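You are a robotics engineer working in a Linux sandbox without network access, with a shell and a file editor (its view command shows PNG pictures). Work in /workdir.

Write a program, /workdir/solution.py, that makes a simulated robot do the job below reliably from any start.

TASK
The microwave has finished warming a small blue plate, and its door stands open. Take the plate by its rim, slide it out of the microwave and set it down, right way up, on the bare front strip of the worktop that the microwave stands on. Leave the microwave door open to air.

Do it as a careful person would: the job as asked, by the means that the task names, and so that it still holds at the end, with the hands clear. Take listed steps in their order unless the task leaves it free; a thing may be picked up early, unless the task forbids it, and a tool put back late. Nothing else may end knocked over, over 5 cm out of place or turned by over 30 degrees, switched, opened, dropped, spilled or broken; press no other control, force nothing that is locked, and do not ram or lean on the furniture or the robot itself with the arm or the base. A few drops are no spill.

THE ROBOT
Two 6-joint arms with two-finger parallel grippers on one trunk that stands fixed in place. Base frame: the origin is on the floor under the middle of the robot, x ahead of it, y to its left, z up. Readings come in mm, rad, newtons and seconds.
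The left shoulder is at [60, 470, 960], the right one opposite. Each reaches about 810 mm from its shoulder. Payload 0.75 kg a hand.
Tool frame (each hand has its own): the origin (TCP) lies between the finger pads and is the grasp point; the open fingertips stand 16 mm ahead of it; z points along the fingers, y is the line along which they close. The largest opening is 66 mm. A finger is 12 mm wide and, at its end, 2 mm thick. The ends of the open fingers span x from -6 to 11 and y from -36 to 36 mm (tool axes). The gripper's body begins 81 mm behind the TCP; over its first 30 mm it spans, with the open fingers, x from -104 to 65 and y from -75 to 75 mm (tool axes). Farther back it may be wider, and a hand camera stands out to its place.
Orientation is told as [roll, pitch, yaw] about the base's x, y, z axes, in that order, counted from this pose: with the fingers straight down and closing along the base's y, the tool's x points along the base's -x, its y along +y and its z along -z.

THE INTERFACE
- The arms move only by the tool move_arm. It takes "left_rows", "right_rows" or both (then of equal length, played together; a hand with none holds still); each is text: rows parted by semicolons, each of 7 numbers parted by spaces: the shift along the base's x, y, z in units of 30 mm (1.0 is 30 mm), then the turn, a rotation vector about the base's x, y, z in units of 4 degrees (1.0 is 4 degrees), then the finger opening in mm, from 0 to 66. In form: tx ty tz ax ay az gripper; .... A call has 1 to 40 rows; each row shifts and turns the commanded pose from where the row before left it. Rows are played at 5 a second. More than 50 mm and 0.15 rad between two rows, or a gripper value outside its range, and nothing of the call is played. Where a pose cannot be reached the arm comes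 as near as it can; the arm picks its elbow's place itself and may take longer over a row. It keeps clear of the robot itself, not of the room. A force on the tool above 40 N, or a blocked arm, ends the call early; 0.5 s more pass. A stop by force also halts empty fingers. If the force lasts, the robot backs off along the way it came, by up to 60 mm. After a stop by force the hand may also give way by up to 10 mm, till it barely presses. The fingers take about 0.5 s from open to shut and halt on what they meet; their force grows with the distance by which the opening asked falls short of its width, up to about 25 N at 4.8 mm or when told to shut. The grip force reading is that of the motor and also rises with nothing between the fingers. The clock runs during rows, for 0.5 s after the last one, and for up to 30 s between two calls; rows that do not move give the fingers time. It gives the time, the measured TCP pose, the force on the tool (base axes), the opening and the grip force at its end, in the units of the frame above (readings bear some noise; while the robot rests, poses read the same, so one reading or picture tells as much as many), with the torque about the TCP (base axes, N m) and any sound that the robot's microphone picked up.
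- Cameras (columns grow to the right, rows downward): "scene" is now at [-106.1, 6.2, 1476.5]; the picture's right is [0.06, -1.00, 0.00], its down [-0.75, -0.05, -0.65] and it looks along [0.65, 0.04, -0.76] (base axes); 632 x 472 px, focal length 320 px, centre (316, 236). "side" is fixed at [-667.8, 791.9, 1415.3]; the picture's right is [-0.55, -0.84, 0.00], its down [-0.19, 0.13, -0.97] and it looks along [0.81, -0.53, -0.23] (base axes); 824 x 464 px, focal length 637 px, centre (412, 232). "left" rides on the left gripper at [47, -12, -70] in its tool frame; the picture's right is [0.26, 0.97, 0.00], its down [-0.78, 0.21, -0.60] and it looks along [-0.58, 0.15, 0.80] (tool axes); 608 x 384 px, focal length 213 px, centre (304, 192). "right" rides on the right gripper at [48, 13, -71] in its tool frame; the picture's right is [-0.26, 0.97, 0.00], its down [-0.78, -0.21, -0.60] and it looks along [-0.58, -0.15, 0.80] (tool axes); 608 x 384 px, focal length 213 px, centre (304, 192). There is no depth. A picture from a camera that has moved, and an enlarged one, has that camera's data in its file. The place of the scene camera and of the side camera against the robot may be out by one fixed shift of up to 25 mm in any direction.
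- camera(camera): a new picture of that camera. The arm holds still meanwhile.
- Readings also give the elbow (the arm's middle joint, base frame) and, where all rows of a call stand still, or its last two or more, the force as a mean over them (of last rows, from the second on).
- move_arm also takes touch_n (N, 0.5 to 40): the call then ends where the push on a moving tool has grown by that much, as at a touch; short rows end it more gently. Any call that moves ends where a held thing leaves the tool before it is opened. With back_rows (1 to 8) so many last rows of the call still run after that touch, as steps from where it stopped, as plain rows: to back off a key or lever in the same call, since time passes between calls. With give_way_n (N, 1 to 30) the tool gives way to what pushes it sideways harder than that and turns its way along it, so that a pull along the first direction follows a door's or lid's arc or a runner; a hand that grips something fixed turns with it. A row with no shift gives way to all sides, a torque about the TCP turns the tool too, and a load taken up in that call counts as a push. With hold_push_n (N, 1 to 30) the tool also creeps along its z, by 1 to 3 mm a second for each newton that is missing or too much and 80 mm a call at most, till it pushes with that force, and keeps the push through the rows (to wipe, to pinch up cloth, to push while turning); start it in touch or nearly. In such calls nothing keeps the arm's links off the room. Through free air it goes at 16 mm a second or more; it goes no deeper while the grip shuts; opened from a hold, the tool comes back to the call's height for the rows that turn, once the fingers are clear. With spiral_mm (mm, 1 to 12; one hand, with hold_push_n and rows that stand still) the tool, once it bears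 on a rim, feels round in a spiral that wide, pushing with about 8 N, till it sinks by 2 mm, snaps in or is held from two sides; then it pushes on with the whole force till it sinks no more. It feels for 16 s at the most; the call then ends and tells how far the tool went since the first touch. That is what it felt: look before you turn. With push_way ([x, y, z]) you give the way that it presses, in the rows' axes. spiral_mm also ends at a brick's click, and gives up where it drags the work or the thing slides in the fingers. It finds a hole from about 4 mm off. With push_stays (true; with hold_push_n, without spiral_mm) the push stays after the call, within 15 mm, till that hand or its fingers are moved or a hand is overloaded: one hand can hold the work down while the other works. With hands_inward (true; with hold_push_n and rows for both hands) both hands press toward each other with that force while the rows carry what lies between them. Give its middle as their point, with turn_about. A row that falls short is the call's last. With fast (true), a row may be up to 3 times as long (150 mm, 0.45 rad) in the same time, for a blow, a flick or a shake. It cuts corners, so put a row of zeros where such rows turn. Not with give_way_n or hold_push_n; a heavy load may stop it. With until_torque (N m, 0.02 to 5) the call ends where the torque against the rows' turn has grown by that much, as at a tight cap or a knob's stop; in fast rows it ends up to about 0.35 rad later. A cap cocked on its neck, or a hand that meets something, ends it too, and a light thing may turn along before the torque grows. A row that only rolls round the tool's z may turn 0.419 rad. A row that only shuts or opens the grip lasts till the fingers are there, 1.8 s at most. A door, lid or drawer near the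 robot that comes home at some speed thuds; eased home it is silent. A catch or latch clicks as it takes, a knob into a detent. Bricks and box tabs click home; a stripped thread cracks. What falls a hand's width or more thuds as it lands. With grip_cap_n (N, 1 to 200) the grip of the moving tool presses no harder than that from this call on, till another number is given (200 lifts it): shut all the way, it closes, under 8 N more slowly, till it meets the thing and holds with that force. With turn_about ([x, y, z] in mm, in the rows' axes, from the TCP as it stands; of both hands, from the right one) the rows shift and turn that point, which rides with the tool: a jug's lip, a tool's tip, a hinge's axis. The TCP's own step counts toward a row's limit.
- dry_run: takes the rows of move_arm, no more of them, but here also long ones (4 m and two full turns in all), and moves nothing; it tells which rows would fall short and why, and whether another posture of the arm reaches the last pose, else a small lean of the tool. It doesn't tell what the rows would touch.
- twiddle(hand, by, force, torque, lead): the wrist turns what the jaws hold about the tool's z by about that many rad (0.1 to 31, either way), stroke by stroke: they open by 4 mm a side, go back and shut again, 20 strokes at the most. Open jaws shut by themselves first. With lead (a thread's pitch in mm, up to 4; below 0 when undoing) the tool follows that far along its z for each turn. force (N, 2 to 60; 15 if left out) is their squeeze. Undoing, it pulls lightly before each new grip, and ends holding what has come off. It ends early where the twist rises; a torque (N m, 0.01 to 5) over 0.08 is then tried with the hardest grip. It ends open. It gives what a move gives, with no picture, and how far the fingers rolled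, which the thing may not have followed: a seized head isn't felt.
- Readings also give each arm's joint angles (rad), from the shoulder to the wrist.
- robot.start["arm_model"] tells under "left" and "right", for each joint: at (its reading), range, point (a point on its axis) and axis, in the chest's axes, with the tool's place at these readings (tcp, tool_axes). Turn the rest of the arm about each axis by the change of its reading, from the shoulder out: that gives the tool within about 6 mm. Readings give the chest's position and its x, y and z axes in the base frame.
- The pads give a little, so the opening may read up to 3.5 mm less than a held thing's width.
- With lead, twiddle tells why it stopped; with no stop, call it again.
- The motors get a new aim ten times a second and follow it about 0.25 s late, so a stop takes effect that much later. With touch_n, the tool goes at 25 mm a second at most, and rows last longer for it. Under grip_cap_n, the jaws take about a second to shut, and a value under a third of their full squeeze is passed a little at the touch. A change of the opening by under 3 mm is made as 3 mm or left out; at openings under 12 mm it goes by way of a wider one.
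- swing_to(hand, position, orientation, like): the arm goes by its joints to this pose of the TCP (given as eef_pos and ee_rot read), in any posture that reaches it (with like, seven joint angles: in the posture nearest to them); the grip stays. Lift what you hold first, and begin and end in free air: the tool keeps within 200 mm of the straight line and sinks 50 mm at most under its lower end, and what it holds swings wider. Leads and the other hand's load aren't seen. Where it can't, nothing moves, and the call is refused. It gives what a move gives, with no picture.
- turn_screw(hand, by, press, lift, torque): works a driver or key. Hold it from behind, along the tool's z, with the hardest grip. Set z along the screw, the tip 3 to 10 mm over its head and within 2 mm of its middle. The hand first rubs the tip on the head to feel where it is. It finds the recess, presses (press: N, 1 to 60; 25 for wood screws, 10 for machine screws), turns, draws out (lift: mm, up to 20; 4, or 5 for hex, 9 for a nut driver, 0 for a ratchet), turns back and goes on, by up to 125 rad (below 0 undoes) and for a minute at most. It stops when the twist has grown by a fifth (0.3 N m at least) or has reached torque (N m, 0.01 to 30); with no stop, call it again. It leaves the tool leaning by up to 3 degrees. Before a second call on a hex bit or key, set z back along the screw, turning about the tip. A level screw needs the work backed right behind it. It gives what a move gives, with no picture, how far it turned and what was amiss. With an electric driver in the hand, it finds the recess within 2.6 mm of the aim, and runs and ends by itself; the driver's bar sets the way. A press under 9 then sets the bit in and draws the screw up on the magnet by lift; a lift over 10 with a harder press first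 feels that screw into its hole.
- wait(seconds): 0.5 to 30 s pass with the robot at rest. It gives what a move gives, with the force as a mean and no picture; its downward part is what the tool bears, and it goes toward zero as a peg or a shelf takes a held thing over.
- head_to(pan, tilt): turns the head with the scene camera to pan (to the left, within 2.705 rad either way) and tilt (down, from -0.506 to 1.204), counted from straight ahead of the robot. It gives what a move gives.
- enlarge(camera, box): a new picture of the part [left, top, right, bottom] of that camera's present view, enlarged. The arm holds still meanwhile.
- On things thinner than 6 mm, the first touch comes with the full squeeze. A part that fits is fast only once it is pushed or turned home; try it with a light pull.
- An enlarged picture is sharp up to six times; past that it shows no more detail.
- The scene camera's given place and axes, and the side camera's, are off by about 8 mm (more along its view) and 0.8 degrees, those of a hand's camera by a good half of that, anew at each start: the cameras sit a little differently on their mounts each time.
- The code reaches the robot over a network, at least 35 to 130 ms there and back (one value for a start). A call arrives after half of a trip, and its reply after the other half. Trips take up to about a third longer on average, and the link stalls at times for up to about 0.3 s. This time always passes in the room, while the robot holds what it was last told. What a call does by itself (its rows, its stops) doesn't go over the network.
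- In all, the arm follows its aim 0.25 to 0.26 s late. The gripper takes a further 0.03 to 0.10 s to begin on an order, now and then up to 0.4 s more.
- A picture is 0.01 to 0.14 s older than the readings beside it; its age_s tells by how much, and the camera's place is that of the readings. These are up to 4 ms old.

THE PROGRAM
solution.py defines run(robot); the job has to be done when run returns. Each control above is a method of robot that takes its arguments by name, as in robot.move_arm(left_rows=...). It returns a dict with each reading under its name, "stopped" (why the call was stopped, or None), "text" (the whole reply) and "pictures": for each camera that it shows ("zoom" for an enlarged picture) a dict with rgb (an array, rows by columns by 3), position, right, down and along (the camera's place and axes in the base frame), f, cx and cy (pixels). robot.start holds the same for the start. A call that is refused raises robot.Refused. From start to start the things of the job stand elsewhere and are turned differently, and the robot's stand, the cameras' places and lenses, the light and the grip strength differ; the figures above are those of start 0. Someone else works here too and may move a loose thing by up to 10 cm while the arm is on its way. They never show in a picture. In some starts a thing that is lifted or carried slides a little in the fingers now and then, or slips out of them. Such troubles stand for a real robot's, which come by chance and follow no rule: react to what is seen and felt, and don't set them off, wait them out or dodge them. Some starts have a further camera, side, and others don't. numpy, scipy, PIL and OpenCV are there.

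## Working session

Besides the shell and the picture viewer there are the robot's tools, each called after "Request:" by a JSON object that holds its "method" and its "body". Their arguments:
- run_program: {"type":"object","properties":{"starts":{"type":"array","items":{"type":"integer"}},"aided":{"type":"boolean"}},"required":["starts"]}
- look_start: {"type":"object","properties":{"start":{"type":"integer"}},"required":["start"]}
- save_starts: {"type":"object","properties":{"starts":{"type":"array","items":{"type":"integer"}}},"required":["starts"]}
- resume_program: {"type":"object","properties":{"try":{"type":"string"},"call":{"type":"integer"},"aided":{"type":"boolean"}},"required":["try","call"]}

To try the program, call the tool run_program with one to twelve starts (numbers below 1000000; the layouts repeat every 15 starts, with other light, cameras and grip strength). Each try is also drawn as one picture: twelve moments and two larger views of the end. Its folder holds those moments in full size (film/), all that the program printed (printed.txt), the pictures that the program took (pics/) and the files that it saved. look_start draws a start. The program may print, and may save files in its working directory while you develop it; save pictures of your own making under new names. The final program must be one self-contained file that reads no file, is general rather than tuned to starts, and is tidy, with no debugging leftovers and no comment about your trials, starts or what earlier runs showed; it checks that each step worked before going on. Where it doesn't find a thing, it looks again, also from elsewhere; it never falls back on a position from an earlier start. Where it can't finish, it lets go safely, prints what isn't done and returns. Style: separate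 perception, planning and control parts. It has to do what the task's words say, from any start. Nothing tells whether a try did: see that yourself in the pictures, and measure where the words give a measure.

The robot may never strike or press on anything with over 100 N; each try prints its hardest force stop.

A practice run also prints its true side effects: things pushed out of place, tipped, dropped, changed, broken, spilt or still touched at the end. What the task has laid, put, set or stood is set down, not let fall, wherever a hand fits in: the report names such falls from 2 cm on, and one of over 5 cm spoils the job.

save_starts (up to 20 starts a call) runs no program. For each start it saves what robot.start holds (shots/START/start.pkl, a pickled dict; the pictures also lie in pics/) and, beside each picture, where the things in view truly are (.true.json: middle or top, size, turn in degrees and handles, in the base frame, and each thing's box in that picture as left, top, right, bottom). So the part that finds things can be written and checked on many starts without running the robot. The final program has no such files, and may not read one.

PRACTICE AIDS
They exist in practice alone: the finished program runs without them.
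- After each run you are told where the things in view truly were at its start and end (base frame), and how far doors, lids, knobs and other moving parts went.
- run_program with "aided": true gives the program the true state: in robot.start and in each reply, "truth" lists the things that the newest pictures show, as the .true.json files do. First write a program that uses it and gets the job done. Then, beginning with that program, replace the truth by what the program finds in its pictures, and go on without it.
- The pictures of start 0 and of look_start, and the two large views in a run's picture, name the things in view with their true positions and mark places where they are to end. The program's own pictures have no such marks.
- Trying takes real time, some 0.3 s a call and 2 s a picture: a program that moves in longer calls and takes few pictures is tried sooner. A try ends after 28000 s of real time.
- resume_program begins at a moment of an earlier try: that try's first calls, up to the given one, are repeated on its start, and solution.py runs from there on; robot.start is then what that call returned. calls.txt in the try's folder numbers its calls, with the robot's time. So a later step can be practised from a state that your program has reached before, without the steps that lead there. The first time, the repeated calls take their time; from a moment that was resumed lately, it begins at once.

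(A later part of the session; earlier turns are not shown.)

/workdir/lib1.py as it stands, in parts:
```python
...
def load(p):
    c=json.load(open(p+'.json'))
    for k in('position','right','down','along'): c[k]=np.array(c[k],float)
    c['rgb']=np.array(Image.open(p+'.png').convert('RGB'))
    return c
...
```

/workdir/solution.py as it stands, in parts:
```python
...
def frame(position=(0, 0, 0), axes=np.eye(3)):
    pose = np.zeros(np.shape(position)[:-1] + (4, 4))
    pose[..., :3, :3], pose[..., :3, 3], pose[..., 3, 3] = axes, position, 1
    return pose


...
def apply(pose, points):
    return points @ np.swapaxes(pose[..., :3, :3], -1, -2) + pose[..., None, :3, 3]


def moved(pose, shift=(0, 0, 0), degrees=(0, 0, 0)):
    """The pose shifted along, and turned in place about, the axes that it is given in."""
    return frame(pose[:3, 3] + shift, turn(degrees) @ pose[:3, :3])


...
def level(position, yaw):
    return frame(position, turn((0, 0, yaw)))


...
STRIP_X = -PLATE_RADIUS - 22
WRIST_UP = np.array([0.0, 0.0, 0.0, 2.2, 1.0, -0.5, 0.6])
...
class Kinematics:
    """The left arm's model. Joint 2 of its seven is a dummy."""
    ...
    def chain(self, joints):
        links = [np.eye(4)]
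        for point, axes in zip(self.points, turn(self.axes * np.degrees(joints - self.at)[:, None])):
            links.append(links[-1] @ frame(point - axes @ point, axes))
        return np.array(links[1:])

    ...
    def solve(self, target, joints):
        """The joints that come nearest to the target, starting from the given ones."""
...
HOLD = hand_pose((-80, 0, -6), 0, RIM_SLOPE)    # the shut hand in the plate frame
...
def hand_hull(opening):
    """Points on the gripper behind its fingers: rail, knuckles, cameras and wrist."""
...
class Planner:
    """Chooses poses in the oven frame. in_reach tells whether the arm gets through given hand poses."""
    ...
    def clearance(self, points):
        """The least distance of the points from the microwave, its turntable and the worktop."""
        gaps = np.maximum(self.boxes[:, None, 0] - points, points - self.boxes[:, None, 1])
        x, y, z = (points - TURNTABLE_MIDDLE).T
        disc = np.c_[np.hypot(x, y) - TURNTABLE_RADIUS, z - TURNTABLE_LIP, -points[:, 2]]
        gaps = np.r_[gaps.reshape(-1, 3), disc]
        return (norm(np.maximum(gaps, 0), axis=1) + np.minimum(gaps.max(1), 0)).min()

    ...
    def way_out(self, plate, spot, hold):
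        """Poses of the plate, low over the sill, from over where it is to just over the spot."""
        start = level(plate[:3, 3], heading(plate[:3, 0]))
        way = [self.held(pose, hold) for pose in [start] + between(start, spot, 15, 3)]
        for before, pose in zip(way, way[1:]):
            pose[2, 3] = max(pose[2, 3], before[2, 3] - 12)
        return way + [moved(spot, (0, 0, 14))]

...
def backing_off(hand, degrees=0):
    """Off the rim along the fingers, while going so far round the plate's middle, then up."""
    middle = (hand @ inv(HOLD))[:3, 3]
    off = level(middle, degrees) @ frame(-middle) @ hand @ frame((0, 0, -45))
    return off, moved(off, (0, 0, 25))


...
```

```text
truly, parts that move: microwave door turns from 0 (shut) to 100 (open) degrees: 100 at the start, 100 to 100 on the way, 100 at the end; soda maker head slides from 0 (shut) to 78 (open) mm: 0.6 at the start, 0.6 to 0.6 on the way, 0.6 at the end; soda maker gas button slides from 0 (shut) to 3 (open) mm: -0 at the start, -0 to -0 on the way, -0 at the end; toaster browning dial turns from 0 (shut) to 250 (open) degrees: 100 at the start, 100 to 100 on the way, 100 at the end; toaster cancel button slides from 0 (shut) to 2 (open) mm: -0 at the start, -0 to -0 on the way, -0 at the end; microwave time dial turns from 0 (shut) to 330 (open) degrees: 0 at the start, 0 to 0 on the way, 0 at the end; toaster lever slides from 0 (shut) to 76 (open) mm: -0 at the start, -0 to -0 on the way, -0 at the end; microwave start button slides from 0 (shut) to 2 (open) mm: -0 at the start, -0 to -0 on the way, -0 at the end
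Done: setting the plate on the worktop.
Done: taking the hand clear.

start 207: the program ran to its end; ended at 54 s after 45 calls; force stops 0; side effects: none; picture: runs/030_start207/film.png
truly, at the start (base frame, mm): side plate middle [724.0, 331.0, 964.0], turned 109.0 degrees; left worktop top [480.0, -650.0, 900.0], turned -90.0 degrees; microwave door middle [348.0, 552.0, 1051.0], turned to 100.0 degrees (shut 0.0, open 100.0); soda maker head middle [449.0, -366.0, 1221.0], slid to 0.5 (shut 0.0, open 78.0); soda bottle middle [440.0, -366.0, 1010.0], turned -90.0 degrees; slice of bread middle [459.0, -161.0, 921.0]; bread board middle [460.0, -161.0, 907.0], turned -90.0 degrees; soda maker middle [490.0, -366.0, 1085.0], turned -90.0 degrees; sponge middle [450.0, 650.0, 916.0]; soda maker gas button middle [552.0, -366.0, 1273.0], slid to -0.0 (shut 0.0, open 3.0); toaster browning dial middle [622.0, -196.0, 938.0], turned to 100.0 degrees (shut 0.0, open 250.0); microwave time dial middle [523.0, 101.0, 1057.0], turned to 0.0 degrees (shut 0.0, open 330.0); toaster cancel button middle [625.0, -136.0, 938.0], slid to -0.0 (shut 0.0, open 2.0); milk jug middle [470.0, -520.0, 950.0], turned -90.0 degrees; microwave start button middle [532.0, 79.0, 949.0], slid to -0.0 (shut 0.0, open 2.0); microwave stop button middle [532.0, 124.0, 949.0], slid to -0.0 (shut 0.0, open 2.0)
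truly, at the end (base frame, mm): side plate middle [444.0, 333.0, 912.0], turned 108.0 degrees; left worktop top [480.0, -650.0, 900.0], turned -90.0 degrees; microwave door middle [348.0, 552.0, 1051.0], turned to 100.0 degrees (shut 0.0, open 100.0); soda bottle middle [440.0, -366.0, 1010.0], turned -90.0 degrees; slice of bread middle [459.0, -161.0, 921.0]; bread board middle [460.0, -161.0, 907.0], turned -90.0 degrees; microwave time dial middle [523.0, 101.0, 1057.0], turned to 0.0 degrees (shut 0.0, open 330.0); microwave stop button middle [532.0, 124.0, 949.0], slid to -0.0 (shut 0.0, open 2.0); soda maker middle [490.0, -366.0, 1085.0], turned -90.0 degrees; microwave start button middle [532.0, 79.0, 949.0], slid to -0.0 (shut 0.0, open 2.0); sponge middle [450.0, 650.0, 916.0]; china cupboard drawer middle [560.0, 217.0, 761.0], slid to 0.0 (shut 0.0, open 414.0); toaster browning dial middle [622.0, -196.0, 938.0], turned to 100.0 degrees (shut 0.0, open 250.0); toaster cancel button middle [625.0, -136.0, 938.0], slid to -0.0 (shut 0.0, open 2.0); microwave turntable middle [728.0, 337.0, 948.0], turned to -0.0 degrees (shut 0.0, open 90.0)
truly, parts that move: microwave door turns from 0 (shut) to 100 (open) degrees: 100 at the start, 100 to 100 on the way, 100 at the end; soda maker head slides from 0 (shut) to 78 (open) mm: 0.5 at the start, 0.5 to 0.5 on the way, 0.5 at the end; soda maker gas button slides from 0 (shut) to 3 (open) mm: -0 at the start, -0 to -0 on the way, -0 at the end; toaster browning dial turns from 0 (shut) to 250 (open) degrees: 100 at the start, 100 to 100 on the way, 100 at the end; microwave time dial turns from 0 (shut) to 330 (open) degrees: 0 at the start, 0 to 0 on the way, 0 at the end; toaster cancel button slides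 from 0 (shut) to 2 (open) mm: -0 at the start, -0 to -0 on the way, -0 at the end; microwave start button slides from 0 (shut) to 2 (open) mm: -0 at the start, -0 to -0 on the way, -0 at the end; microwave stop button slides from 0 (shut) to 2 (open) mm: -0 at the start, -0 to -0 on the way, -0 at the end
Done: setting the plate on the worktop.
Done: taking the hand clear.

start 208: the program ran to its end; ended at 74 s after 75 calls; force stops 0; side effects: none; picture: runs/030_start208/film.png
truly, at the start (base frame, mm): side plate middle [729.0, 416.0, 964.0], turned -175.0 degrees; left worktop top [480.0, -600.0, 900.0], turned -90.0 degrees; soda maker head middle [449.0, -280.0, 1221.0], slid to 0.5 (shut 0.0, open 78.0); microwave time dial middle [523.0, 152.0, 1057.0], turned to 0.0 degrees (shut 0.0, open 330.0); soda bottle middle [440.0, -280.0, 1010.0], turned -90.0 degrees; slice of bread middle [459.0, -75.0, 921.0]; bread board middle [460.0, -75.0, 907.0], turned -90.0 degrees; microwave start button middle [532.0, 130.0, 949.0], slid to -0.0 (shut 0.0, open 2.0); microwave stop button middle [532.0, 174.0, 949.0], slid to -0.0 (shut 0.0, open 2.0); soda maker middle [490.0, -280.0, 1085.0], turned -90.0 degrees; soda maker gas button middle [552.0, -280.0, 1273.0], slid to -0.0 (shut 0.0, open 3.0); toaster cancel button middle [625.0, -50.0, 938.0], slid to -0.0 (shut 0.0, open 2.0); toaster browning dial middle [622.0, -110.0, 938.0], turned to 100.0 degrees (shut 0.0, open 250.0); milk jug middle [470.0, -470.0, 950.0], turned -90.0 degrees
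truly, at the end (base frame, mm): side plate middle [438.0, 364.0, 912.0], turned -178.0 degrees; left worktop top [480.0, -600.0, 900.0], turned -90.0 degrees; microwave door middle [348.0, 602.0, 1051.0], turned to 100.0 degrees (shut 0.0, open 100.0); soda maker head middle [449.0, -280.0, 1221.0], slid to 0.5 (shut 0.0, open 78.0); soda bottle middle [440.0, -280.0, 1010.0], turned -90.0 degrees; microwave time dial middle [523.0, 152.0, 1057.0], turned to 0.0 degrees (shut 0.0, open 330.0); microwave stop button middle [532.0, 174.0, 949.0], slid to -0.0 (shut 0.0, open 2.0); slice of bread middle [459.0, -75.0, 921.0]; bread board middle [460.0, -75.0, 907.0], turned -90.0 degrees; microwave start button middle [532.0, 130.0, 949.0], slid to -0.0 (shut 0.0, open 2.0); soda maker middle [490.0, -280.0, 1085.0], turned -90.0 degrees; china cupboard drawer middle [560.0, 267.0, 761.0], slid to 0.0 (shut 0.0, open 414.0); sponge middle [450.0, 700.0, 916.0]; toaster browning dial middle [622.0, -110.0, 938.0], turned to 100.0 degrees (shut 0.0, open 250.0); microwave turntable middle [728.0, 388.0, 948.0], turned to 0.1 degrees (shut 0.0, open 90.0); toaster cancel button middle [625.0, -50.0, 938.0], slid to -0.0 (shut 0.0, open 2.0)
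truly, parts that move: soda maker head slides from 0 (shut) to 78 (open) mm: 0.5 at the start, 0.5 to 0.5 on the way, 0.5 at the end; microwave time dial turns from 0 (shut) to 330 (open) degrees: 0 at the start, 0 to 0 on the way, 0 at the end; microwave start button slides from 0 (shut) to 2 (open) mm: -0 at the start, -0 to -0 on the way, -0 at the end; microwave stop button slides from 0 (shut) to 2 (open) mm: -0 at the start, -0 to -0 on the way, -0 at the end; soda maker gas button slides from 0 (shut) to 3 (open) mm: -0 at the start, -0 to -0 on the way, -0 at the end; toaster cancel button slides from 0 (shut) to 2 (open) mm: -0 at the start, -0 to -0 on the way, -0 at the end; toaster browning dial turns from 0 (shut) to 250 (open) degrees: 100 at the start, 100 to 100 on the way, 100 at the end; microwave door turns from 0 (shut) to 100 (open) degrees: 100 at the start, 100 to 100 on the way, 100 at the end
Setback: the plate slid in the fingers
Done: setting the plate on the worktop.
Done: taking the hand clear.

start 209: the program ran to its end; ended at 52 s after 45 calls; force stops 0; side effects: none; picture: runs/030_start209/film.png
truly, at the start (base frame, mm): side plate middle [711.0, 472.0, 964.0], turned 174.0 degrees; left worktop top [480.0, -550.0, 900.0], turned -90.0 degrees; microwave door middle [348.0, 652.0, 1051.0], turned to 100.0 degrees (shut 0.0, open 100.0); soda maker head middle [480.0, -190.0, 1221.0], slid to 0.5 (shut 0.0, open 78.0); soda bottle middle [471.0, -190.0, 1010.0], turned -90.0 degrees; soda maker middle [521.0, -190.0, 1085.0], turned -90.0 degrees; soda maker gas button middle [583.0, -190.0, 1273.0], slid to -0.0 (shut 0.0, open 3.0); slice of bread middle [490.0, 15.0, 921.0]; bread board middle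 [491.0, 15.0, 907.0], turned -90.0 degrees; sponge middle [450.0, 750.0, 916.0]; milk jug middle [470.0, -420.0, 950.0], turned -90.0 degrees; microwave time dial middle [523.0, 202.0, 1057.0], turned to 0.0 degrees (shut 0.0, open 330.0); microwave start button middle [532.0, 180.0, 949.0], slid to -0.0 (shut 0.0, open 2.0)
truly, at the end (base frame, mm): side plate middle [443.0, 458.0, 912.0], turned -178.0 degrees; soda maker head middle [480.0, -190.0, 1221.0], slid to 0.5 (shut 0.0, open 78.0); microwave door middle [348.0, 652.0, 1051.0], turned to 100.0 degrees (shut 0.0, open 100.0); soda bottle middle [471.0, -190.0, 1010.0], turned -90.0 degrees; microwave time dial middle [523.0, 202.0, 1057.0], turned to 0.0 degrees (shut 0.0, open 330.0); microwave stop button middle [532.0, 224.0, 949.0], slid to -0.0 (shut 0.0, open 2.0); microwave start button middle [532.0, 180.0, 949.0], slid to -0.0 (shut 0.0, open 2.0); soda maker middle [521.0, -190.0, 1085.0], turned -90.0 degrees; slice of bread middle [490.0, 15.0, 921.0]; bread board middle [491.0, 15.0, 907.0], turned -90.0 degrees; china cupboard drawer middle [560.0, 317.0, 761.0], slid to 0.0 (shut 0.0, open 414.0); sponge middle [450.0, 750.0, 916.0]; milk jug middle [470.0, -420.0, 950.0], turned -90.0 degrees; microwave turntable middle [728.0, 438.0, 948.0], turned to -0.1 degrees (shut 0.0, open 90.0)
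truly, parts that move: microwave door turns from 0 (shut) to 100 (open) degrees: 100 at the start, 100 to 100 on the way, 100 at the end; soda maker head slides from 0 (shut) to 78 (open) mm: 0.5 at the start, 0.5 to 0.5 on the way, 0.5 at the end; soda maker gas button slides from 0 (shut) to 3 (open) mm: -0 at the start, -0 to -0 on the way, -0 at the end; microwave time dial turns from 0 (shut) to 330 (open) degrees: 0 at the start, 0 to 0 on the way, 0 at the end; microwave start button slides from 0 (shut) to 2 (open) mm: -0 at the start, -0 to -0 on the way, -0 at the end; microwave stop button slides from 0 (shut) to 2 (open) mm: -0 at the start, -0 to -0 on the way, -0 at the end; microwave turntable turns from 0 (shut) to 90 (open) degrees: 0 at the start, -0.1 to 0 on the way, -0.1 at the end; china cupboard drawer slides from 0 (shut) to 414 (open) mm: 0 at the start, 0 to 0 on the way, 0 at the end
Done: setting the plate on the worktop.
Done: taking the hand clear.

start 210: the program ran to its end; ended at 50 s after 45 calls; force stops 0; side effects: none; picture: runs/030_start210/film.png
truly, at the start (base frame, mm): side plate middle [718.0, 475.0, 964.0], turned 171.0 degrees; left worktop top [480.0, -550.0, 900.0], turned -90.0 degrees; soda maker head middle [449.0, -290.0, 1221.0], slid to 0.5 (shut 0.0, open 78.0); microwave time dial middle [523.0, 201.0, 1057.0], turned to 0.0 degrees (shut 0.0, open 330.0); soda bottle middle [440.0, -290.0, 1010.0], turned -90.0 degrees; slice of bread middle [459.0, -85.0, 921.0]; microwave start button middle [532.0, 179.0, 949.0], slid to -0.0 (shut 0.0, open 2.0); bread board middle [460.0, -85.0, 907.0], turned -90.0 degrees; microwave stop button middle [532.0, 223.0, 949.0], slid to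 -0.0 (shut 0.0, open 2.0); soda maker middle [490.0, -290.0, 1085.0], turned -90.0 degrees; soda maker gas button middle [552.0, -290.0, 1273.0], slid to -0.0 (shut 0.0, open 3.0); milk jug middle [470.0, -420.0, 950.0], turned -90.0 degrees; toaster cancel button middle [625.0, -60.0, 938.0], slid to -0.0 (shut 0.0, open 2.0); toaster browning dial middle [621.0, -120.0, 938.0], turned to 100.0 degrees (shut 0.0, open 250.0)
truly, at the end (base frame, mm): side plate middle [444.0, 457.0, 912.0], turned 173.0 degrees; left worktop top [480.0, -550.0, 900.0], turned -90.0 degrees; microwave door middle [348.0, 651.0, 1051.0], turned to 100.0 degrees (shut 0.0, open 100.0); soda maker head middle [449.0, -290.0, 1221.0], slid to 0.5 (shut 0.0, open 78.0); microwave time dial middle [523.0, 201.0, 1057.0], turned to 0.0 degrees (shut 0.0, open 330.0); microwave stop button middle [532.0, 223.0, 949.0], slid to -0.0 (shut 0.0, open 2.0); soda bottle middle [440.0, -290.0, 1010.0], turned -90.0 degrees; slice of bread middle [459.0, -85.0, 921.0]; microwave start button middle [532.0, 179.0, 949.0], slid to -0.0 (shut 0.0, open 2.0); bread board middle [460.0, -85.0, 907.0], turned -90.0 degrees; soda maker middle [490.0, -290.0, 1085.0], turned -90.0 degrees; soda maker gas button middle [552.0, -290.0, 1273.0], slid to -0.0 (shut 0.0, open 3.0); china cupboard drawer middle [560.0, 317.0, 761.0], slid to 0.0 (shut 0.0, open 414.0); sponge middle [450.0, 750.0, 916.0]; microwave turntable middle [729.0, 437.0, 948.0], turned to -0.2 degrees (shut 0.0, open 90.0); milk jug middle [470.0, -420.0, 950.0], turned -90.0 degrees
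truly, parts that move: soda maker head slides from 0 (shut) to 78 (open) mm: 0.5 at the start, 0.5 to 0.5 on the way, 0.5 at the end; microwave time dial turns from 0 (shut) to 330 (open) degrees: 0 at the start, 0 to 0 on the way, 0 at the end; microwave start button slides from 0 (shut) to 2 (open) mm: -0 at the start, -0 to -0 on the way, -0 at the end; microwave stop button slides from 0 (shut) to 2 (open) mm: -0 at the start, -0 to -0 on the way, -0 at the end; soda maker gas button slides from 0 (shut) to 3 (open) mm: -0 at the start, -0 to -0 on the way, -0 at the end; toaster cancel button slides from 0 (shut) to 2 (open) mm: -0 at the start, -0 to -0 on the way, -0 at the end; toaster browning dial turns from 0 (shut) to 250 (open) degrees: 100 at the start, 100 to 100 on the way, 100 at the end; microwave door turns from 0 (shut) to 100 (open) degrees: 100 at the start, 100 to 100 on the way, 100 at the end
Done: setting the plate on the worktop.
Done: taking the hand clear.

start 214: the program ran to its end; ended at 55 s after 48 calls; force stops 0; side effects: none; picture: runs/030_start214/film.png
truly, at the start (base frame, mm): side plate middle [683.0, 474.0, 964.0], turned -75.0 degrees; left worktop top [430.0, -550.0, 900.0], turned -90.0 degrees; microwave door middle [298.0, 652.0, 1051.0], turned to 100.0 degrees (shut 0.0, open 100.0); milk jug middle [420.0, -420.0, 950.0], turned -90.0 degrees; soda maker head middle [344.0, -190.0, 1221.0], slid to 0.6 (shut 0.0, open 78.0); hand coffee mill crank middle [500.0, -702.0, 1077.0], turned to -0.0 degrees (shut 0.0, open 360.0); soda maker middle [385.0, -190.0, 1085.0], turned -90.0 degrees; soda bottle middle [335.0, -190.0, 1010.0], turned -90.0 degrees; soda maker gas button middle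 [447.0, -190.0, 1273.0], slid to -0.0 (shut 0.0, open 3.0); hand coffee mill middle [500.0, -650.0, 977.0], turned -90.0 degrees; coffee mill drawer middle [490.0, -650.0, 931.0], slid to -0.0 (shut 0.0, open 75.0); sponge middle [400.0, 750.0, 916.0]; milk frother start button middle [622.0, -410.0, 927.0], slid to -0.0 (shut 0.0, open 3.0); frother jug middle [700.0, -431.0, 987.0], turned -90.0 degrees
truly, at the end (base frame, mm): side plate middle [395.0, 442.0, 912.0], turned -65.0 degrees; left worktop top [430.0, -550.0, 900.0], turned -90.0 degrees; milk jug middle [420.0, -420.0, 950.0], turned -90.0 degrees; microwave door middle [298.0, 652.0, 1051.0], turned to 100.0 degrees (shut 0.0, open 100.0); microwave time dial middle [473.0, 202.0, 1057.0], turned to 0.0 degrees (shut 0.0, open 330.0); microwave stop button middle [482.0, 224.0, 949.0], slid to -0.0 (shut 0.0, open 2.0); soda maker head middle [344.0, -190.0, 1221.0], slid to 0.6 (shut 0.0, open 78.0); microwave start button middle [482.0, 180.0, 949.0], slid to -0.0 (shut 0.0, open 2.0); hand coffee mill crank middle [500.0, -702.0, 1077.0], turned to -0.0 degrees (shut 0.0, open 360.0); soda maker middle [385.0, -190.0, 1085.0], turned -90.0 degrees; soda bottle middle [335.0, -190.0, 1010.0], turned -90.0 degrees; soda maker gas button middle [447.0, -190.0, 1273.0], slid to -0.0 (shut 0.0, open 3.0); hand coffee mill middle [500.0, -650.0, 977.0], turned -90.0 degrees; coffee mill drawer middle [490.0, -650.0, 931.0], slid to -0.0 (shut 0.0, open 75.0); china cupboard drawer middle [510.0, 317.0, 761.0], slid to 0.0 (shut 0.0, open 414.0); sponge middle [400.0, 750.0, 916.0]
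truly, parts that move: microwave door turns from 0 (shut) to 100 (open) degrees: 100 at the start, 100 to 100 on the way, 100 at the end; soda maker head slides from 0 (shut) to 78 (open) mm: 0.6 at the start, 0.6 to 0.6 on the way, 0.6 at the end; hand coffee mill crank turns from 0 (shut) to 360 (open) degrees: -0 at the start, -0 to -0 on the way, -0 at the end; soda maker gas button slides from 0 (shut) to 3 (open) mm: -0 at the start, -0 to -0 on the way, -0 at the end; coffee mill drawer slides from 0 (shut) to 75 (open) mm: -0 at the start, -0 to -0 on the way, -0 at the end; milk frother start button slides from 0 (shut) to 3 (open) mm: -0 at the start, -0 to -0 on the way, -0 at the end; microwave time dial turns from 0 (shut) to 330 (open) degrees: 0 at the start, 0 to 0 on the way, 0 at the end; microwave stop button slides from 0 (shut) to 2 (open) mm: -0 at the start, -0 to -0 on the way, -0 at the end
Done: setting the plate on the worktop.
Done: taking the hand clear.
```

View /workdir/runs/030_start202/film.png

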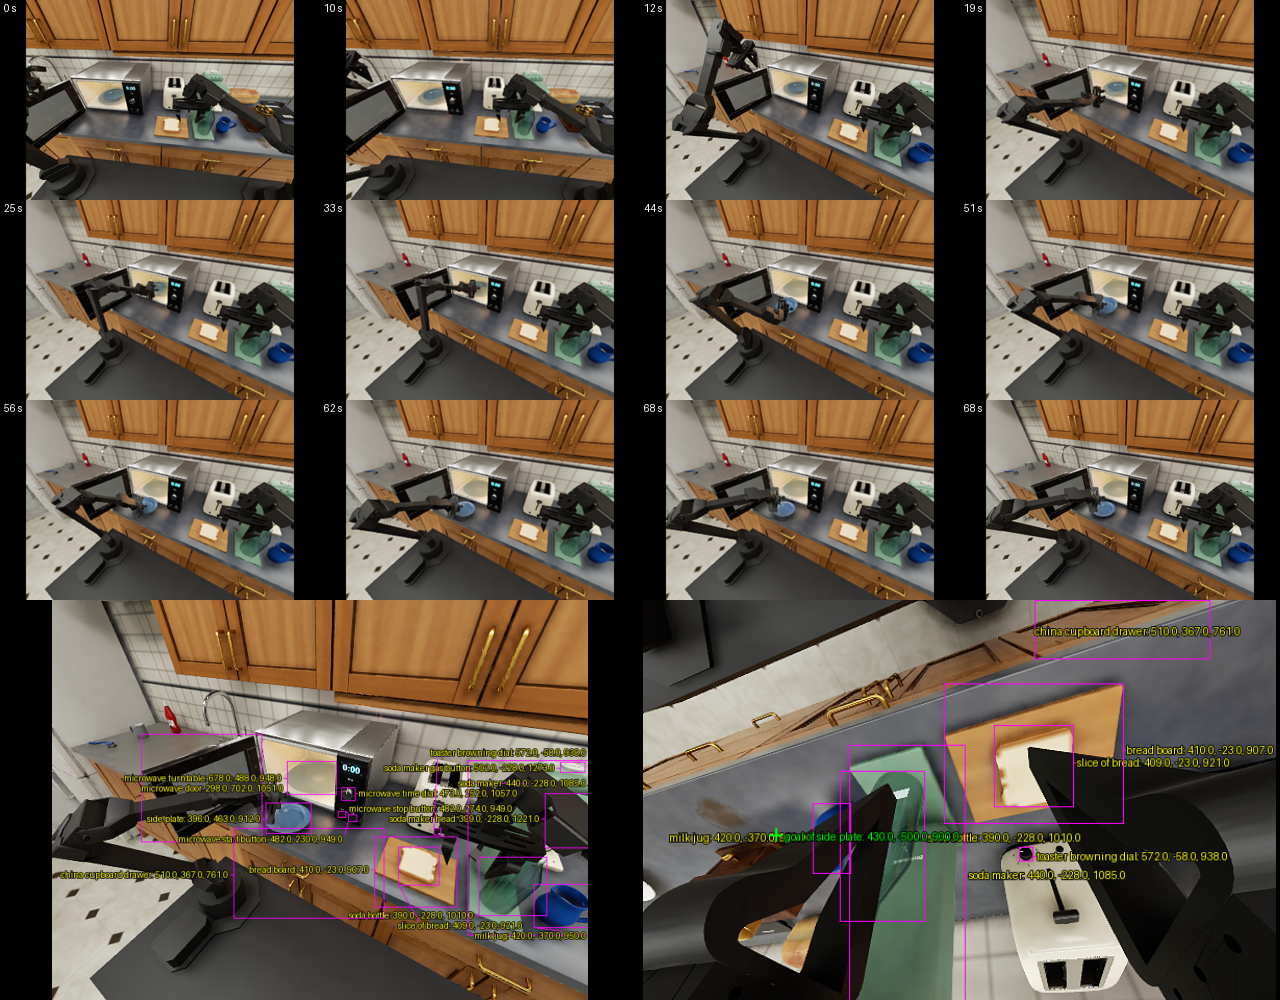

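```bash
cd /workdir && tail -n 40 runs/030_start202/calls.txt | awk '{printf "%s:%s:%s ", $1,$2,substr($4,1,3)}'; echo; ls runs/030_start202/pics | grep png | tr '\n' ' '
```

```text
23:28.3:mov 24:29.7:mov 25:29.8:cam 26:32.9:mov 27:33.1:dry 28:33.2:dry 29:33.4:enl 30:34.0:dry 31:34.1:dry 32:34.2:dry 33:35.4:mov 34:35.5:enl 35:38.1:mov 36:38.2:enl 37:38.6:dry 38:41.8:mov 39:41.9:dry 40:43.7:mov 41:44.7:mov 42:44.8:enl 43:45.2:dry 44:46.0:mov 45:48.3:mov 46:50.5:mov 47:51.3:mov 48:52.1:mov 49:52.9:mov 50:53.7:mov 51:54.5:mov 52:55.5:mov 53:56.3:mov 54:57.1:mov 55:59.7:mov 56:62.0:mov 57:63.1:mov 58:63.2:dry 59:65.1:mov 60:66.5:mov 61:66.5:enl 62:67.7:mov 
000_left.png 000_right.png 000_scene.png 000_side.png 006_scene.png 007_zoom.png 008_zoom.png 009_zoom.png 014_zoom.png 015_left.png 019_zoom.png 020_left.png 024_zoom.png 025_left.png 028_left.png 033_zoom.png 038_zoom.png 041_zoom.png 048_zoom.png 070_zoom.png 
```

```bash
cd /workdir && cat > /tmp/p.py <<'E'
import pickle,sys
sys.path.insert(0,'/workdir')
from solution import *
np.set_printoptions(precision=0,suppress=True,linewidth=200)
K=Kinematics(pickle.load(open('shots/7/start.pkl','rb')))
O=frame((510,488,900))
P=Planner(lambda *h:True,K.shoulder-O[:3,3],-230,np.zeros((0,2)))
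way=P.way_out(level((85,0,100),10),level((STRIP_X,0,24),10),HOLD)
print(np.array([w[[0,2],3] for w in way]).T)
print('clear',[(yaw,round(P.clearance(apply(level((STRIP_X,-55,24),yaw)@HOLD,hand_hull(5))))) for yaw in range(16,41,4)])
for mis in ((0,0,0),(-20,22,0)):
  print(mis)
  for y in (-100,-85,-70,-55,-40):
    row=[]
    for yaw in range(12,37,4):
        h=moved(level((STRIP_X,y,24),yaw)@HOLD,(-8,0,-5));r=[]
        for q in (moved(h,(0,0,80)),h,*backing_off(h)):
            t=moved(O@q,mis);j=K.solve(t,WRIST_UP);w=apply(K.chain(j)[5],K.points[5:6])[0]
            r.append(norm((w-K.shoulder)[:2]))
        row.append(min(r))
    print(y,np.array(row))
E
python3 /tmp/p.py
```

```text
[[  85.   72.   59.   45.   32.   19.    6.   -7.  -20.  -34.  -47.  -60.  -73.  -86. -100. -113. -113.]
 [ 101.  101.  101.  100.   98.   96.   95.   94.   93.   93.   89.   79.   74.   62.   50.   38.   38.]]
clear [(16, 19), (20, 18), (24, 13), (28, 8), (32, 6), (36, 6), (40, 1)]
(0, 0, 0)
-100 [149. 170. 190. 209. 228. 246. 265.]
-85 [134. 156. 176. 195. 214. 233. 251.]
-70 [119. 141. 163. 182. 200. 219. 238.]
-55 [105. 126. 148. 169. 187. 206. 225.]
-40 [ 90. 112. 134. 155. 174. 193. 212.]
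(-20, 22, 0)
-100 [125. 143. 162. 181. 200. 218. 237.]
-85 [110. 129. 148. 167. 186. 204. 223.]
-70 [ 95. 116. 134. 153. 172. 191. 209.]
-55 [ 80. 101. 121. 140. 158. 177. 196.]
-40 [ 65.  86. 108. 127. 145. 164. 183.]
```

```bash
cd /workdir && md5sum solution.py final_candidate.py && wc -l src/*.py && cat src/a_head.py src/c_plan.py
```

```text
417933e4330bfb810ffc6a693e75bd85  solution.py
417933e4330bfb810ffc6a693e75bd85  final_candidate.py
   81 src/a_head.py
  178 src/b_perc.py
  230 src/c_plan.py
  409 src/d_ctrl.py
  898 total
"""Takes a plate by its rim out of an open microwave and sets it on the worktop in front of it.

Lengths are in mm and poses are 4 x 4 matrices. Besides the base and tool frames there are:
  oven   origin on the worktop under the middle of the opening, x into the cavity, z up;
  plate  origin in the middle of the rim's upper edge, z up.
The head camera tells where the plate is in the oven frame, the hand camera where it is against
the fingers. Only these relative measures are exact enough to move by.
"""
from collections import namedtuple

import cv2
import numpy as np
from numpy.linalg import inv, norm
from scipy import ndimage
from scipy.spatial.transform import Rotation

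PLATE_RADIUS, PLATE_HEIGHT, PLATE_EDGE, FOOT_RADIUS = 90.7, 24.0, 2.2, 48.0
TURNTABLE_MIDDLE, TURNTABLE_RADIUS, TURNTABLE_LIP = np.array([169.0, 0.0, 52.0]), 151.4, 6.6
WORKTOP_THICKNESS = 40.0


class Setback(Exception):
    """A step did not work."""


# ------------------------------------------------------------------------------------- geometry

def frame(position=(0, 0, 0), axes=np.eye(3)):
    pose = np.zeros(np.shape(position)[:-1] + (4, 4))
    pose[..., :3, :3], pose[..., :3, 3], pose[..., 3, 3] = axes, position, 1
    return pose


def turn(degrees):
    return Rotation.from_rotvec(degrees, degrees=True).as_matrix()


def apply(pose, points):
    return points @ np.swapaxes(pose[..., :3, :3], -1, -2) + pose[..., None, :3, 3]


def moved(pose, shift=(0, 0, 0), degrees=(0, 0, 0)):
    """The pose shifted along, and turned in place about, the axes that it is given in."""
    return frame(pose[:3, 3] + shift, turn(degrees) @ pose[:3, :3])


def difference(start, end):
    """The shift and the turn (degrees) with which moved() takes start to end."""
    rotation = Rotation.from_matrix(end[:3, :3] @ start[:3, :3].T)
    return end[:3, 3] - start[:3, 3], rotation.as_rotvec(degrees=True)


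def near(one, other, mm, degrees):
    shift, rotation = difference(one, other)
    return norm(shift) < mm and norm(rotation) < degrees


def between(start, end, mm, degrees):
    """Poses on the straight way from start (left out) to end, at most a given step apart."""
    shift, rotation = difference(start, end)
    count = int(max(norm(shift) / mm, norm(rotation) / degrees)) + 1
    return [moved(start, shift * k / count, rotation * k / count) for k in range(1, count + 1)]


def tilt(pose):
    return np.degrees(np.arccos(np.clip(pose[2, 2], -1, 1)))


def heading(direction):
    return np.degrees(np.arctan2(direction[1], direction[0]))


def level(position, yaw):
    return frame(position, turn((0, 0, yaw)))


def ring(radius, height=0.0, count=36):
    angle = np.linspace(0, 2 * np.pi, count, endpoint=False)
    return np.c_[radius * np.cos(angle), radius * np.sin(angle), np.full(count, height)]


# ------------------------------------------------------------------------------------- planning

RIM_SLOPE = 19.0
SILL = 42.0
STRIP_X = -PLATE_RADIUS - 22
WRIST_UP = np.array([0.0, 0.0, 0.0, 2.2, 1.0, -0.5, 0.6])
Grasp = namedtuple("Grasp", "yaw pitch opening")

PLATE_UNDERSIDE = np.concatenate([ring(FOOT_RADIUS, -PLATE_HEIGHT), ring(56, -19), ring(65, -11),
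                                  ring(78, -7), ring(PLATE_RADIUS, -PLATE_EDGE)])

# Solids of the microwave as two corners each. The upright ones are padded.
OVEN_BOXES = np.array([[(0, -295, 0), (350, 200, SILL)],        # floor
                       [(0, -295, 268), (350, 200, 300)],       # roof
                       [(335, -295, 0), (350, 200, 300)],       # back wall
                       [(0, -295, 0), (350, -165, 300)],        # right wall
                       [(-50, -295, 0), (0, -176, 300)],        # control panel
                       [(-410, 162, 0), (350, 300, 300)]])      # left wall and open door


class Kinematics:
    """The left arm's model. Joint 2 of its seven is a dummy."""

    def __init__(self, start):
        model, chest = start["arm_model"]["left"], np.array(start["chest position"])
        self.at, self.limits = np.array(model["at"]), np.array(model["range"]).T
        self.points, self.axes = chest + model["point"], np.array(model["axis"])
        tool_axes = Rotation.from_matrix(np.array(model["tool_axes"]).T).as_matrix()
        self.tool = frame(chest + model["tcp"], tool_axes)
        self.shoulder = self.points[0]

    def chain(self, joints):
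        links = [np.eye(4)]
        for point, axes in zip(self.points, turn(self.axes * np.degrees(joints - self.at)[:, None])):
            links.append(links[-1] @ frame(point - axes @ point, axes))
        return np.array(links[1:])

    def pose(self, joints):
        return self.chain(joints)[-1] @ self.tool

    def solve(self, target, joints):
        """The joints that come nearest to the target, starting from the given ones."""
        for _ in range(60):
            links = self.chain(joints)
            tool = links[-1] @ self.tool
            shift, rotation = difference(tool, target)
            error = np.r_[shift / 200, np.radians(rotation)]
            if norm(error) < 2e-4:
                break
            axes = (links[:, :3, :3] @ self.axes[..., None])[..., 0]
            levers = tool[:3, 3] - apply(links, self.points[:, None])[:, 0]
            slope = np.c_[np.cross(axes, levers) / 200, axes].T
            step = slope.T @ np.linalg.solve(slope @ slope.T + 1e-3 * np.eye(6), error)
            joints = np.clip(joints + step * min(1, 0.3 / abs(step).max()), *self.limits)
        return joints

    def at_ease(self, target):
        """Whether the target is reached off the limits, wrist bent up and clear of the shoulder."""
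        joints = self.solve(target, WRIST_UP)
        room = np.minimum(joints - self.limits[0], self.limits[1] - joints)
        wrist = apply(self.chain(joints)[5], self.points[5:6])[0]
        return (near(self.pose(joints), target, 1, 0.5) and np.delete(room, 2).min() > 0.08
                and joints[5] < -0.17 and joints[4] > -0.5 and norm((wrist - self.shoulder)[:2]) > 150)


def hand_pose(position, yaw, pitch):
    """The fingers point along yaw, dip by pitch (degrees) and close in an upright plane."""
    ahead = np.array([[0, 0, 1], [-1, 0, 0], [0, -1, 0]])
    return frame(position, turn((0, 0, yaw)) @ turn((0, pitch, 0)) @ ahead)


HOLD = hand_pose((-80, 0, -6), 0, RIM_SLOPE)    # the shut hand in the plate frame


def grasp_pose(plate, grasp, back=0.0, up=0.0):
    """The open hand with its lower fingertip in the gap under the rim, or so far short of that."""
    tip = level(plate[:3, 3], grasp.yaw) @ hand_pose((-65 - back, 0, up - 16.5), 0, grasp.pitch)
    lean = frame(plate[:3, 3], plate[:3, :3]) @ frame(-plate[:3, 3])
    return lean @ tip @ frame((0, -grasp.opening / 2, -16))


def hand_hull(opening):
    """Points on the gripper behind its fingers: rail, knuckles, cameras and wrist."""
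    knuckle = opening / 2 + 32
    parts = [((-22, -75, -111), (22, 75, -81)), ((-35, -knuckle, -81), (20, knuckle, -62)),
             ((-104, -30, -130), (65, 20, -60)), ((-45, -45, -240), (45, 45, -111))]
    steps = np.mgrid[0:1:2j, 0:1:13j, 0:1:4j].reshape(3, -1).T
    return np.concatenate([low + steps * np.subtract(high, low) for low, high in parts])


class Planner:
    """Chooses poses in the oven frame. in_reach tells whether the arm gets through given hand poses."""

    def __init__(self, in_reach, shoulder, worktop_edge, clutter):
        self.in_reach, self.shoulder, self.edge, self.clutter = in_reach, shoulder, worktop_edge, clutter
        self.boxes = np.r_[OVEN_BOXES, [[(worktop_edge, -1500, -900), (400, 1500, 0)]]]

    def clearance(self, points):
        """The least distance of the points from the microwave, its turntable and the worktop."""
        gaps = np.maximum(self.boxes[:, None, 0] - points, points - self.boxes[:, None, 1])
        x, y, z = (points - TURNTABLE_MIDDLE).T
        disc = np.c_[np.hypot(x, y) - TURNTABLE_RADIUS, z - TURNTABLE_LIP, -points[:, 2]]
        gaps = np.r_[gaps.reshape(-1, 3), disc]
        return (norm(np.maximum(gaps, 0), axis=1) + np.minimum(gaps.max(1), 0)).min()

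    def easy_yaw(self, point):
        """A hand turned a little out of the arm's plane keeps the wrist from straightening."""
        return heading(point - self.shoulder) + 13

    def way_down(self, plate):
        """Two poses in free air before the opening; from the lower the hand camera sees the plate."""
        x = max(min(plate[0, 3] - 150, -110), self.shoulder[0] + 330)
        yaw = heading((x, -30) - self.shoulder[:2])
        return hand_pose((x - 20, -30, 260), yaw, 30), hand_pose((x, -30, 150), yaw + 6, 15)

    def lookouts(self, plate):
        """Other places before the opening for the hand and its camera."""
        _, low = self.way_down(plate)
        places = low[:3, 3] + [(0, -70, 20), (0, 40, 20), (0, 0, 60)]
        hands = [hand_pose(place, self.easy_yaw(place), 20) for place in places]
        return [hand for hand in hands
                if self.clearance(apply(hand, hand_hull(66))) > 20 and self.in_reach(hand)]

    def grasp(self, plate):
        """The flattest grasp with room for the gripper. A steeper one opens wider, so that the
        lower finger tips the plate to the same slope as it shuts."""
        easy, choices = self.easy_yaw(plate[:3, 3]), []
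        for pitch, opening in ((26, 40), (28, 50), (30, 60), (33, 64)):
            for yaw in easy + np.arange(-21, 34, 3):
                grasp = Grasp(yaw, pitch, opening)
                room = self.clearance(apply(grasp_pose(plate, grasp), hand_hull(opening)))
                if room > 5:
                    choices.append((pitch + 0.5 * abs(yaw - easy) - 2 * min(room, 10), grasp))
        for _, grasp in sorted(choices):
            if self.in_reach(grasp_pose(plate, grasp, 55, 25), grasp_pose(plate, grasp)):
                return grasp
        raise Setback("the rim of the plate is out of reach")

    def held(self, plate, hold):
        """The lowest pose over this level one with plate and gripper clear. Across the turntable's
        lip the far side is raised, so that a plate that sags in the fingers does not catch there."""
        lean = np.interp(plate[0, 3], (-60, 0, 100, 160), (0, 7, 7, 0))
        plate = plate @ frame(axes=turn((0, -lean, 0)))
        for gap in range(13, 90, 2):
            raised = moved(plate, (0, 0, gap - gap_under(plate, reach=8)))
            if self.clearance(apply(raised @ hold, hand_hull(5))) > 10:
                return raised
        raise Setback("there is no room to carry the plate")

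    def on_strip(self, plate, margin=0.0):
        x, y = plate[:2, 3]
        return (self.edge + PLATE_RADIUS + margin < x < 3 - PLATE_RADIUS - margin
                and not (norm(self.clutter - (x, y), axis=1) < PLATE_RADIUS + margin).any())

    def place(self, plate, hold):
        """Where the held plate is to stand: on the bare strip, near, with little turning, and with
        room for the hand to back off."""
        y_now, yaw_now = np.clip(plate[1, 3], -45, 25), heading(plate[:3, 0])
        choices = sorted((abs(y - y_now) + 3 * abs(yaw - yaw_now), y, yaw)
                         for y in range(-70, 51, 15) for yaw in range(-20, 41, 4))
        for _, y, yaw in choices:
            spot = level((STRIP_X, y, PLATE_HEIGHT), yaw)
            hand = moved(spot @ hold, (-8, 0, -5))
            if (self.on_strip(spot, 12) and self.clearance(apply(spot @ HOLD, hand_hull(5))) > 9
                    and self.in_reach(moved(hand, (0, 0, 80)), hand, *backing_off(hand))):
                return spot
        raise Setback("no bare spot of the worktop is in reach")

    def retreat(self, hand):
        """Straight back off the rim or, where the robot's own body is in the way, round the plate."""
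        for degrees in (0, 10, 20, 30):
            off, up = backing_off(hand, degrees)
            if (degrees == 0 or self.clearance(apply(off, hand_hull(15))) > 9) and self.in_reach(off, up):
                return off, up
        return backing_off(hand)

    def way_out(self, plate, spot, hold):
        """Poses of the plate, low over the sill, from over where it is to just over the spot."""
        start = level(plate[:3, 3], heading(plate[:3, 0]))
        way = [self.held(pose, hold) for pose in [start] + between(start, spot, 15, 3)]
        for before, pose in zip(way, way[1:]):
            pose[2, 3] = max(pose[2, 3], before[2, 3] - 12)
        return way + [moved(spot, (0, 0, 14))]

    def drag(self, plate):
        """The shut hand with its tips in the well of a plate that leans on the sill, and the shift
        that draws the plate off it."""
        well = apply(plate, np.array([[-40, 0, 4 - PLATE_HEIGHT]]))[0]
        shift = np.array([STRIP_X - FOOT_RADIUS - well[0], 0, 0])
        for yaw in self.easy_yaw(well) + np.arange(0, 41, 4):
            hand = hand_pose(well, yaw, 52) @ frame((0, 0, -16))
            poses = [moved(hand, shift * k + (0, 0, up)) for k, up in ((0, 70), (0, 0), (1, 0), (1, 70))]
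            if self.clearance(apply(hand, hand_hull(0))) > 10 and self.in_reach(*poses):
                return hand, shift
        raise Setback("the leaning plate is out of reach")


def gap_under(plate, reach=0.0):
    """How far the plate is above turntable, sill or worktop, these taken wider by reach."""
    underside = apply(plate, PLATE_UNDERSIDE)
    over_turntable = norm((underside - TURNTABLE_MIDDLE)[:, :2], axis=1) < TURNTABLE_RADIUS + reach
    over_sill = underside[:, 0] > -reach
    ground = np.select([over_turntable, over_sill], [TURNTABLE_MIDDLE[2] + TURNTABLE_LIP, SILL])
    return (underside[:, 2] - ground).min()


def resting_places(x, y):
    """Where a plate last known at x, y may lie: on the turntable, across the sill, on the worktop.
    Each is a pose with its spread, the nearest first."""
    places = [(frame((np.clip(x, 45, 220), y, TURNTABLE_MIDDLE[2] + PLATE_HEIGHT)), (40, 40, 1.5, 0.5, 0.5)),
              (frame((np.clip(x, -60, 10), y, 55), turn((0, -12, 0))), (45, 30, 15, 5, 12)),
              (frame((STRIP_X, y, PLATE_HEIGHT)), (35, 50, 2, 0.7, 0.7))]
    return sorted(places, key=lambda place: abs(place[0][0, 3] - x))


def on_turntable(plate):
    return norm(plate[:2, 3] - TURNTABLE_MIDDLE[:2]) < TURNTABLE_RADIUS - FOOT_RADIUS - 15


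def leans_on_sill(plate):
    return plate[0, 3] < 20 and plate[0, 2] < -0.07


def backing_off(hand, degrees=0):
    """Off the rim along the fingers, while going so far round the plate's middle, then up."""
    middle = (hand @ inv(HOLD))[:3, 3]
    off = level(middle, degrees) @ frame(-middle) @ hand @ frame((0, 0, -45))
    return off, moved(off, (0, 0, 25))
```

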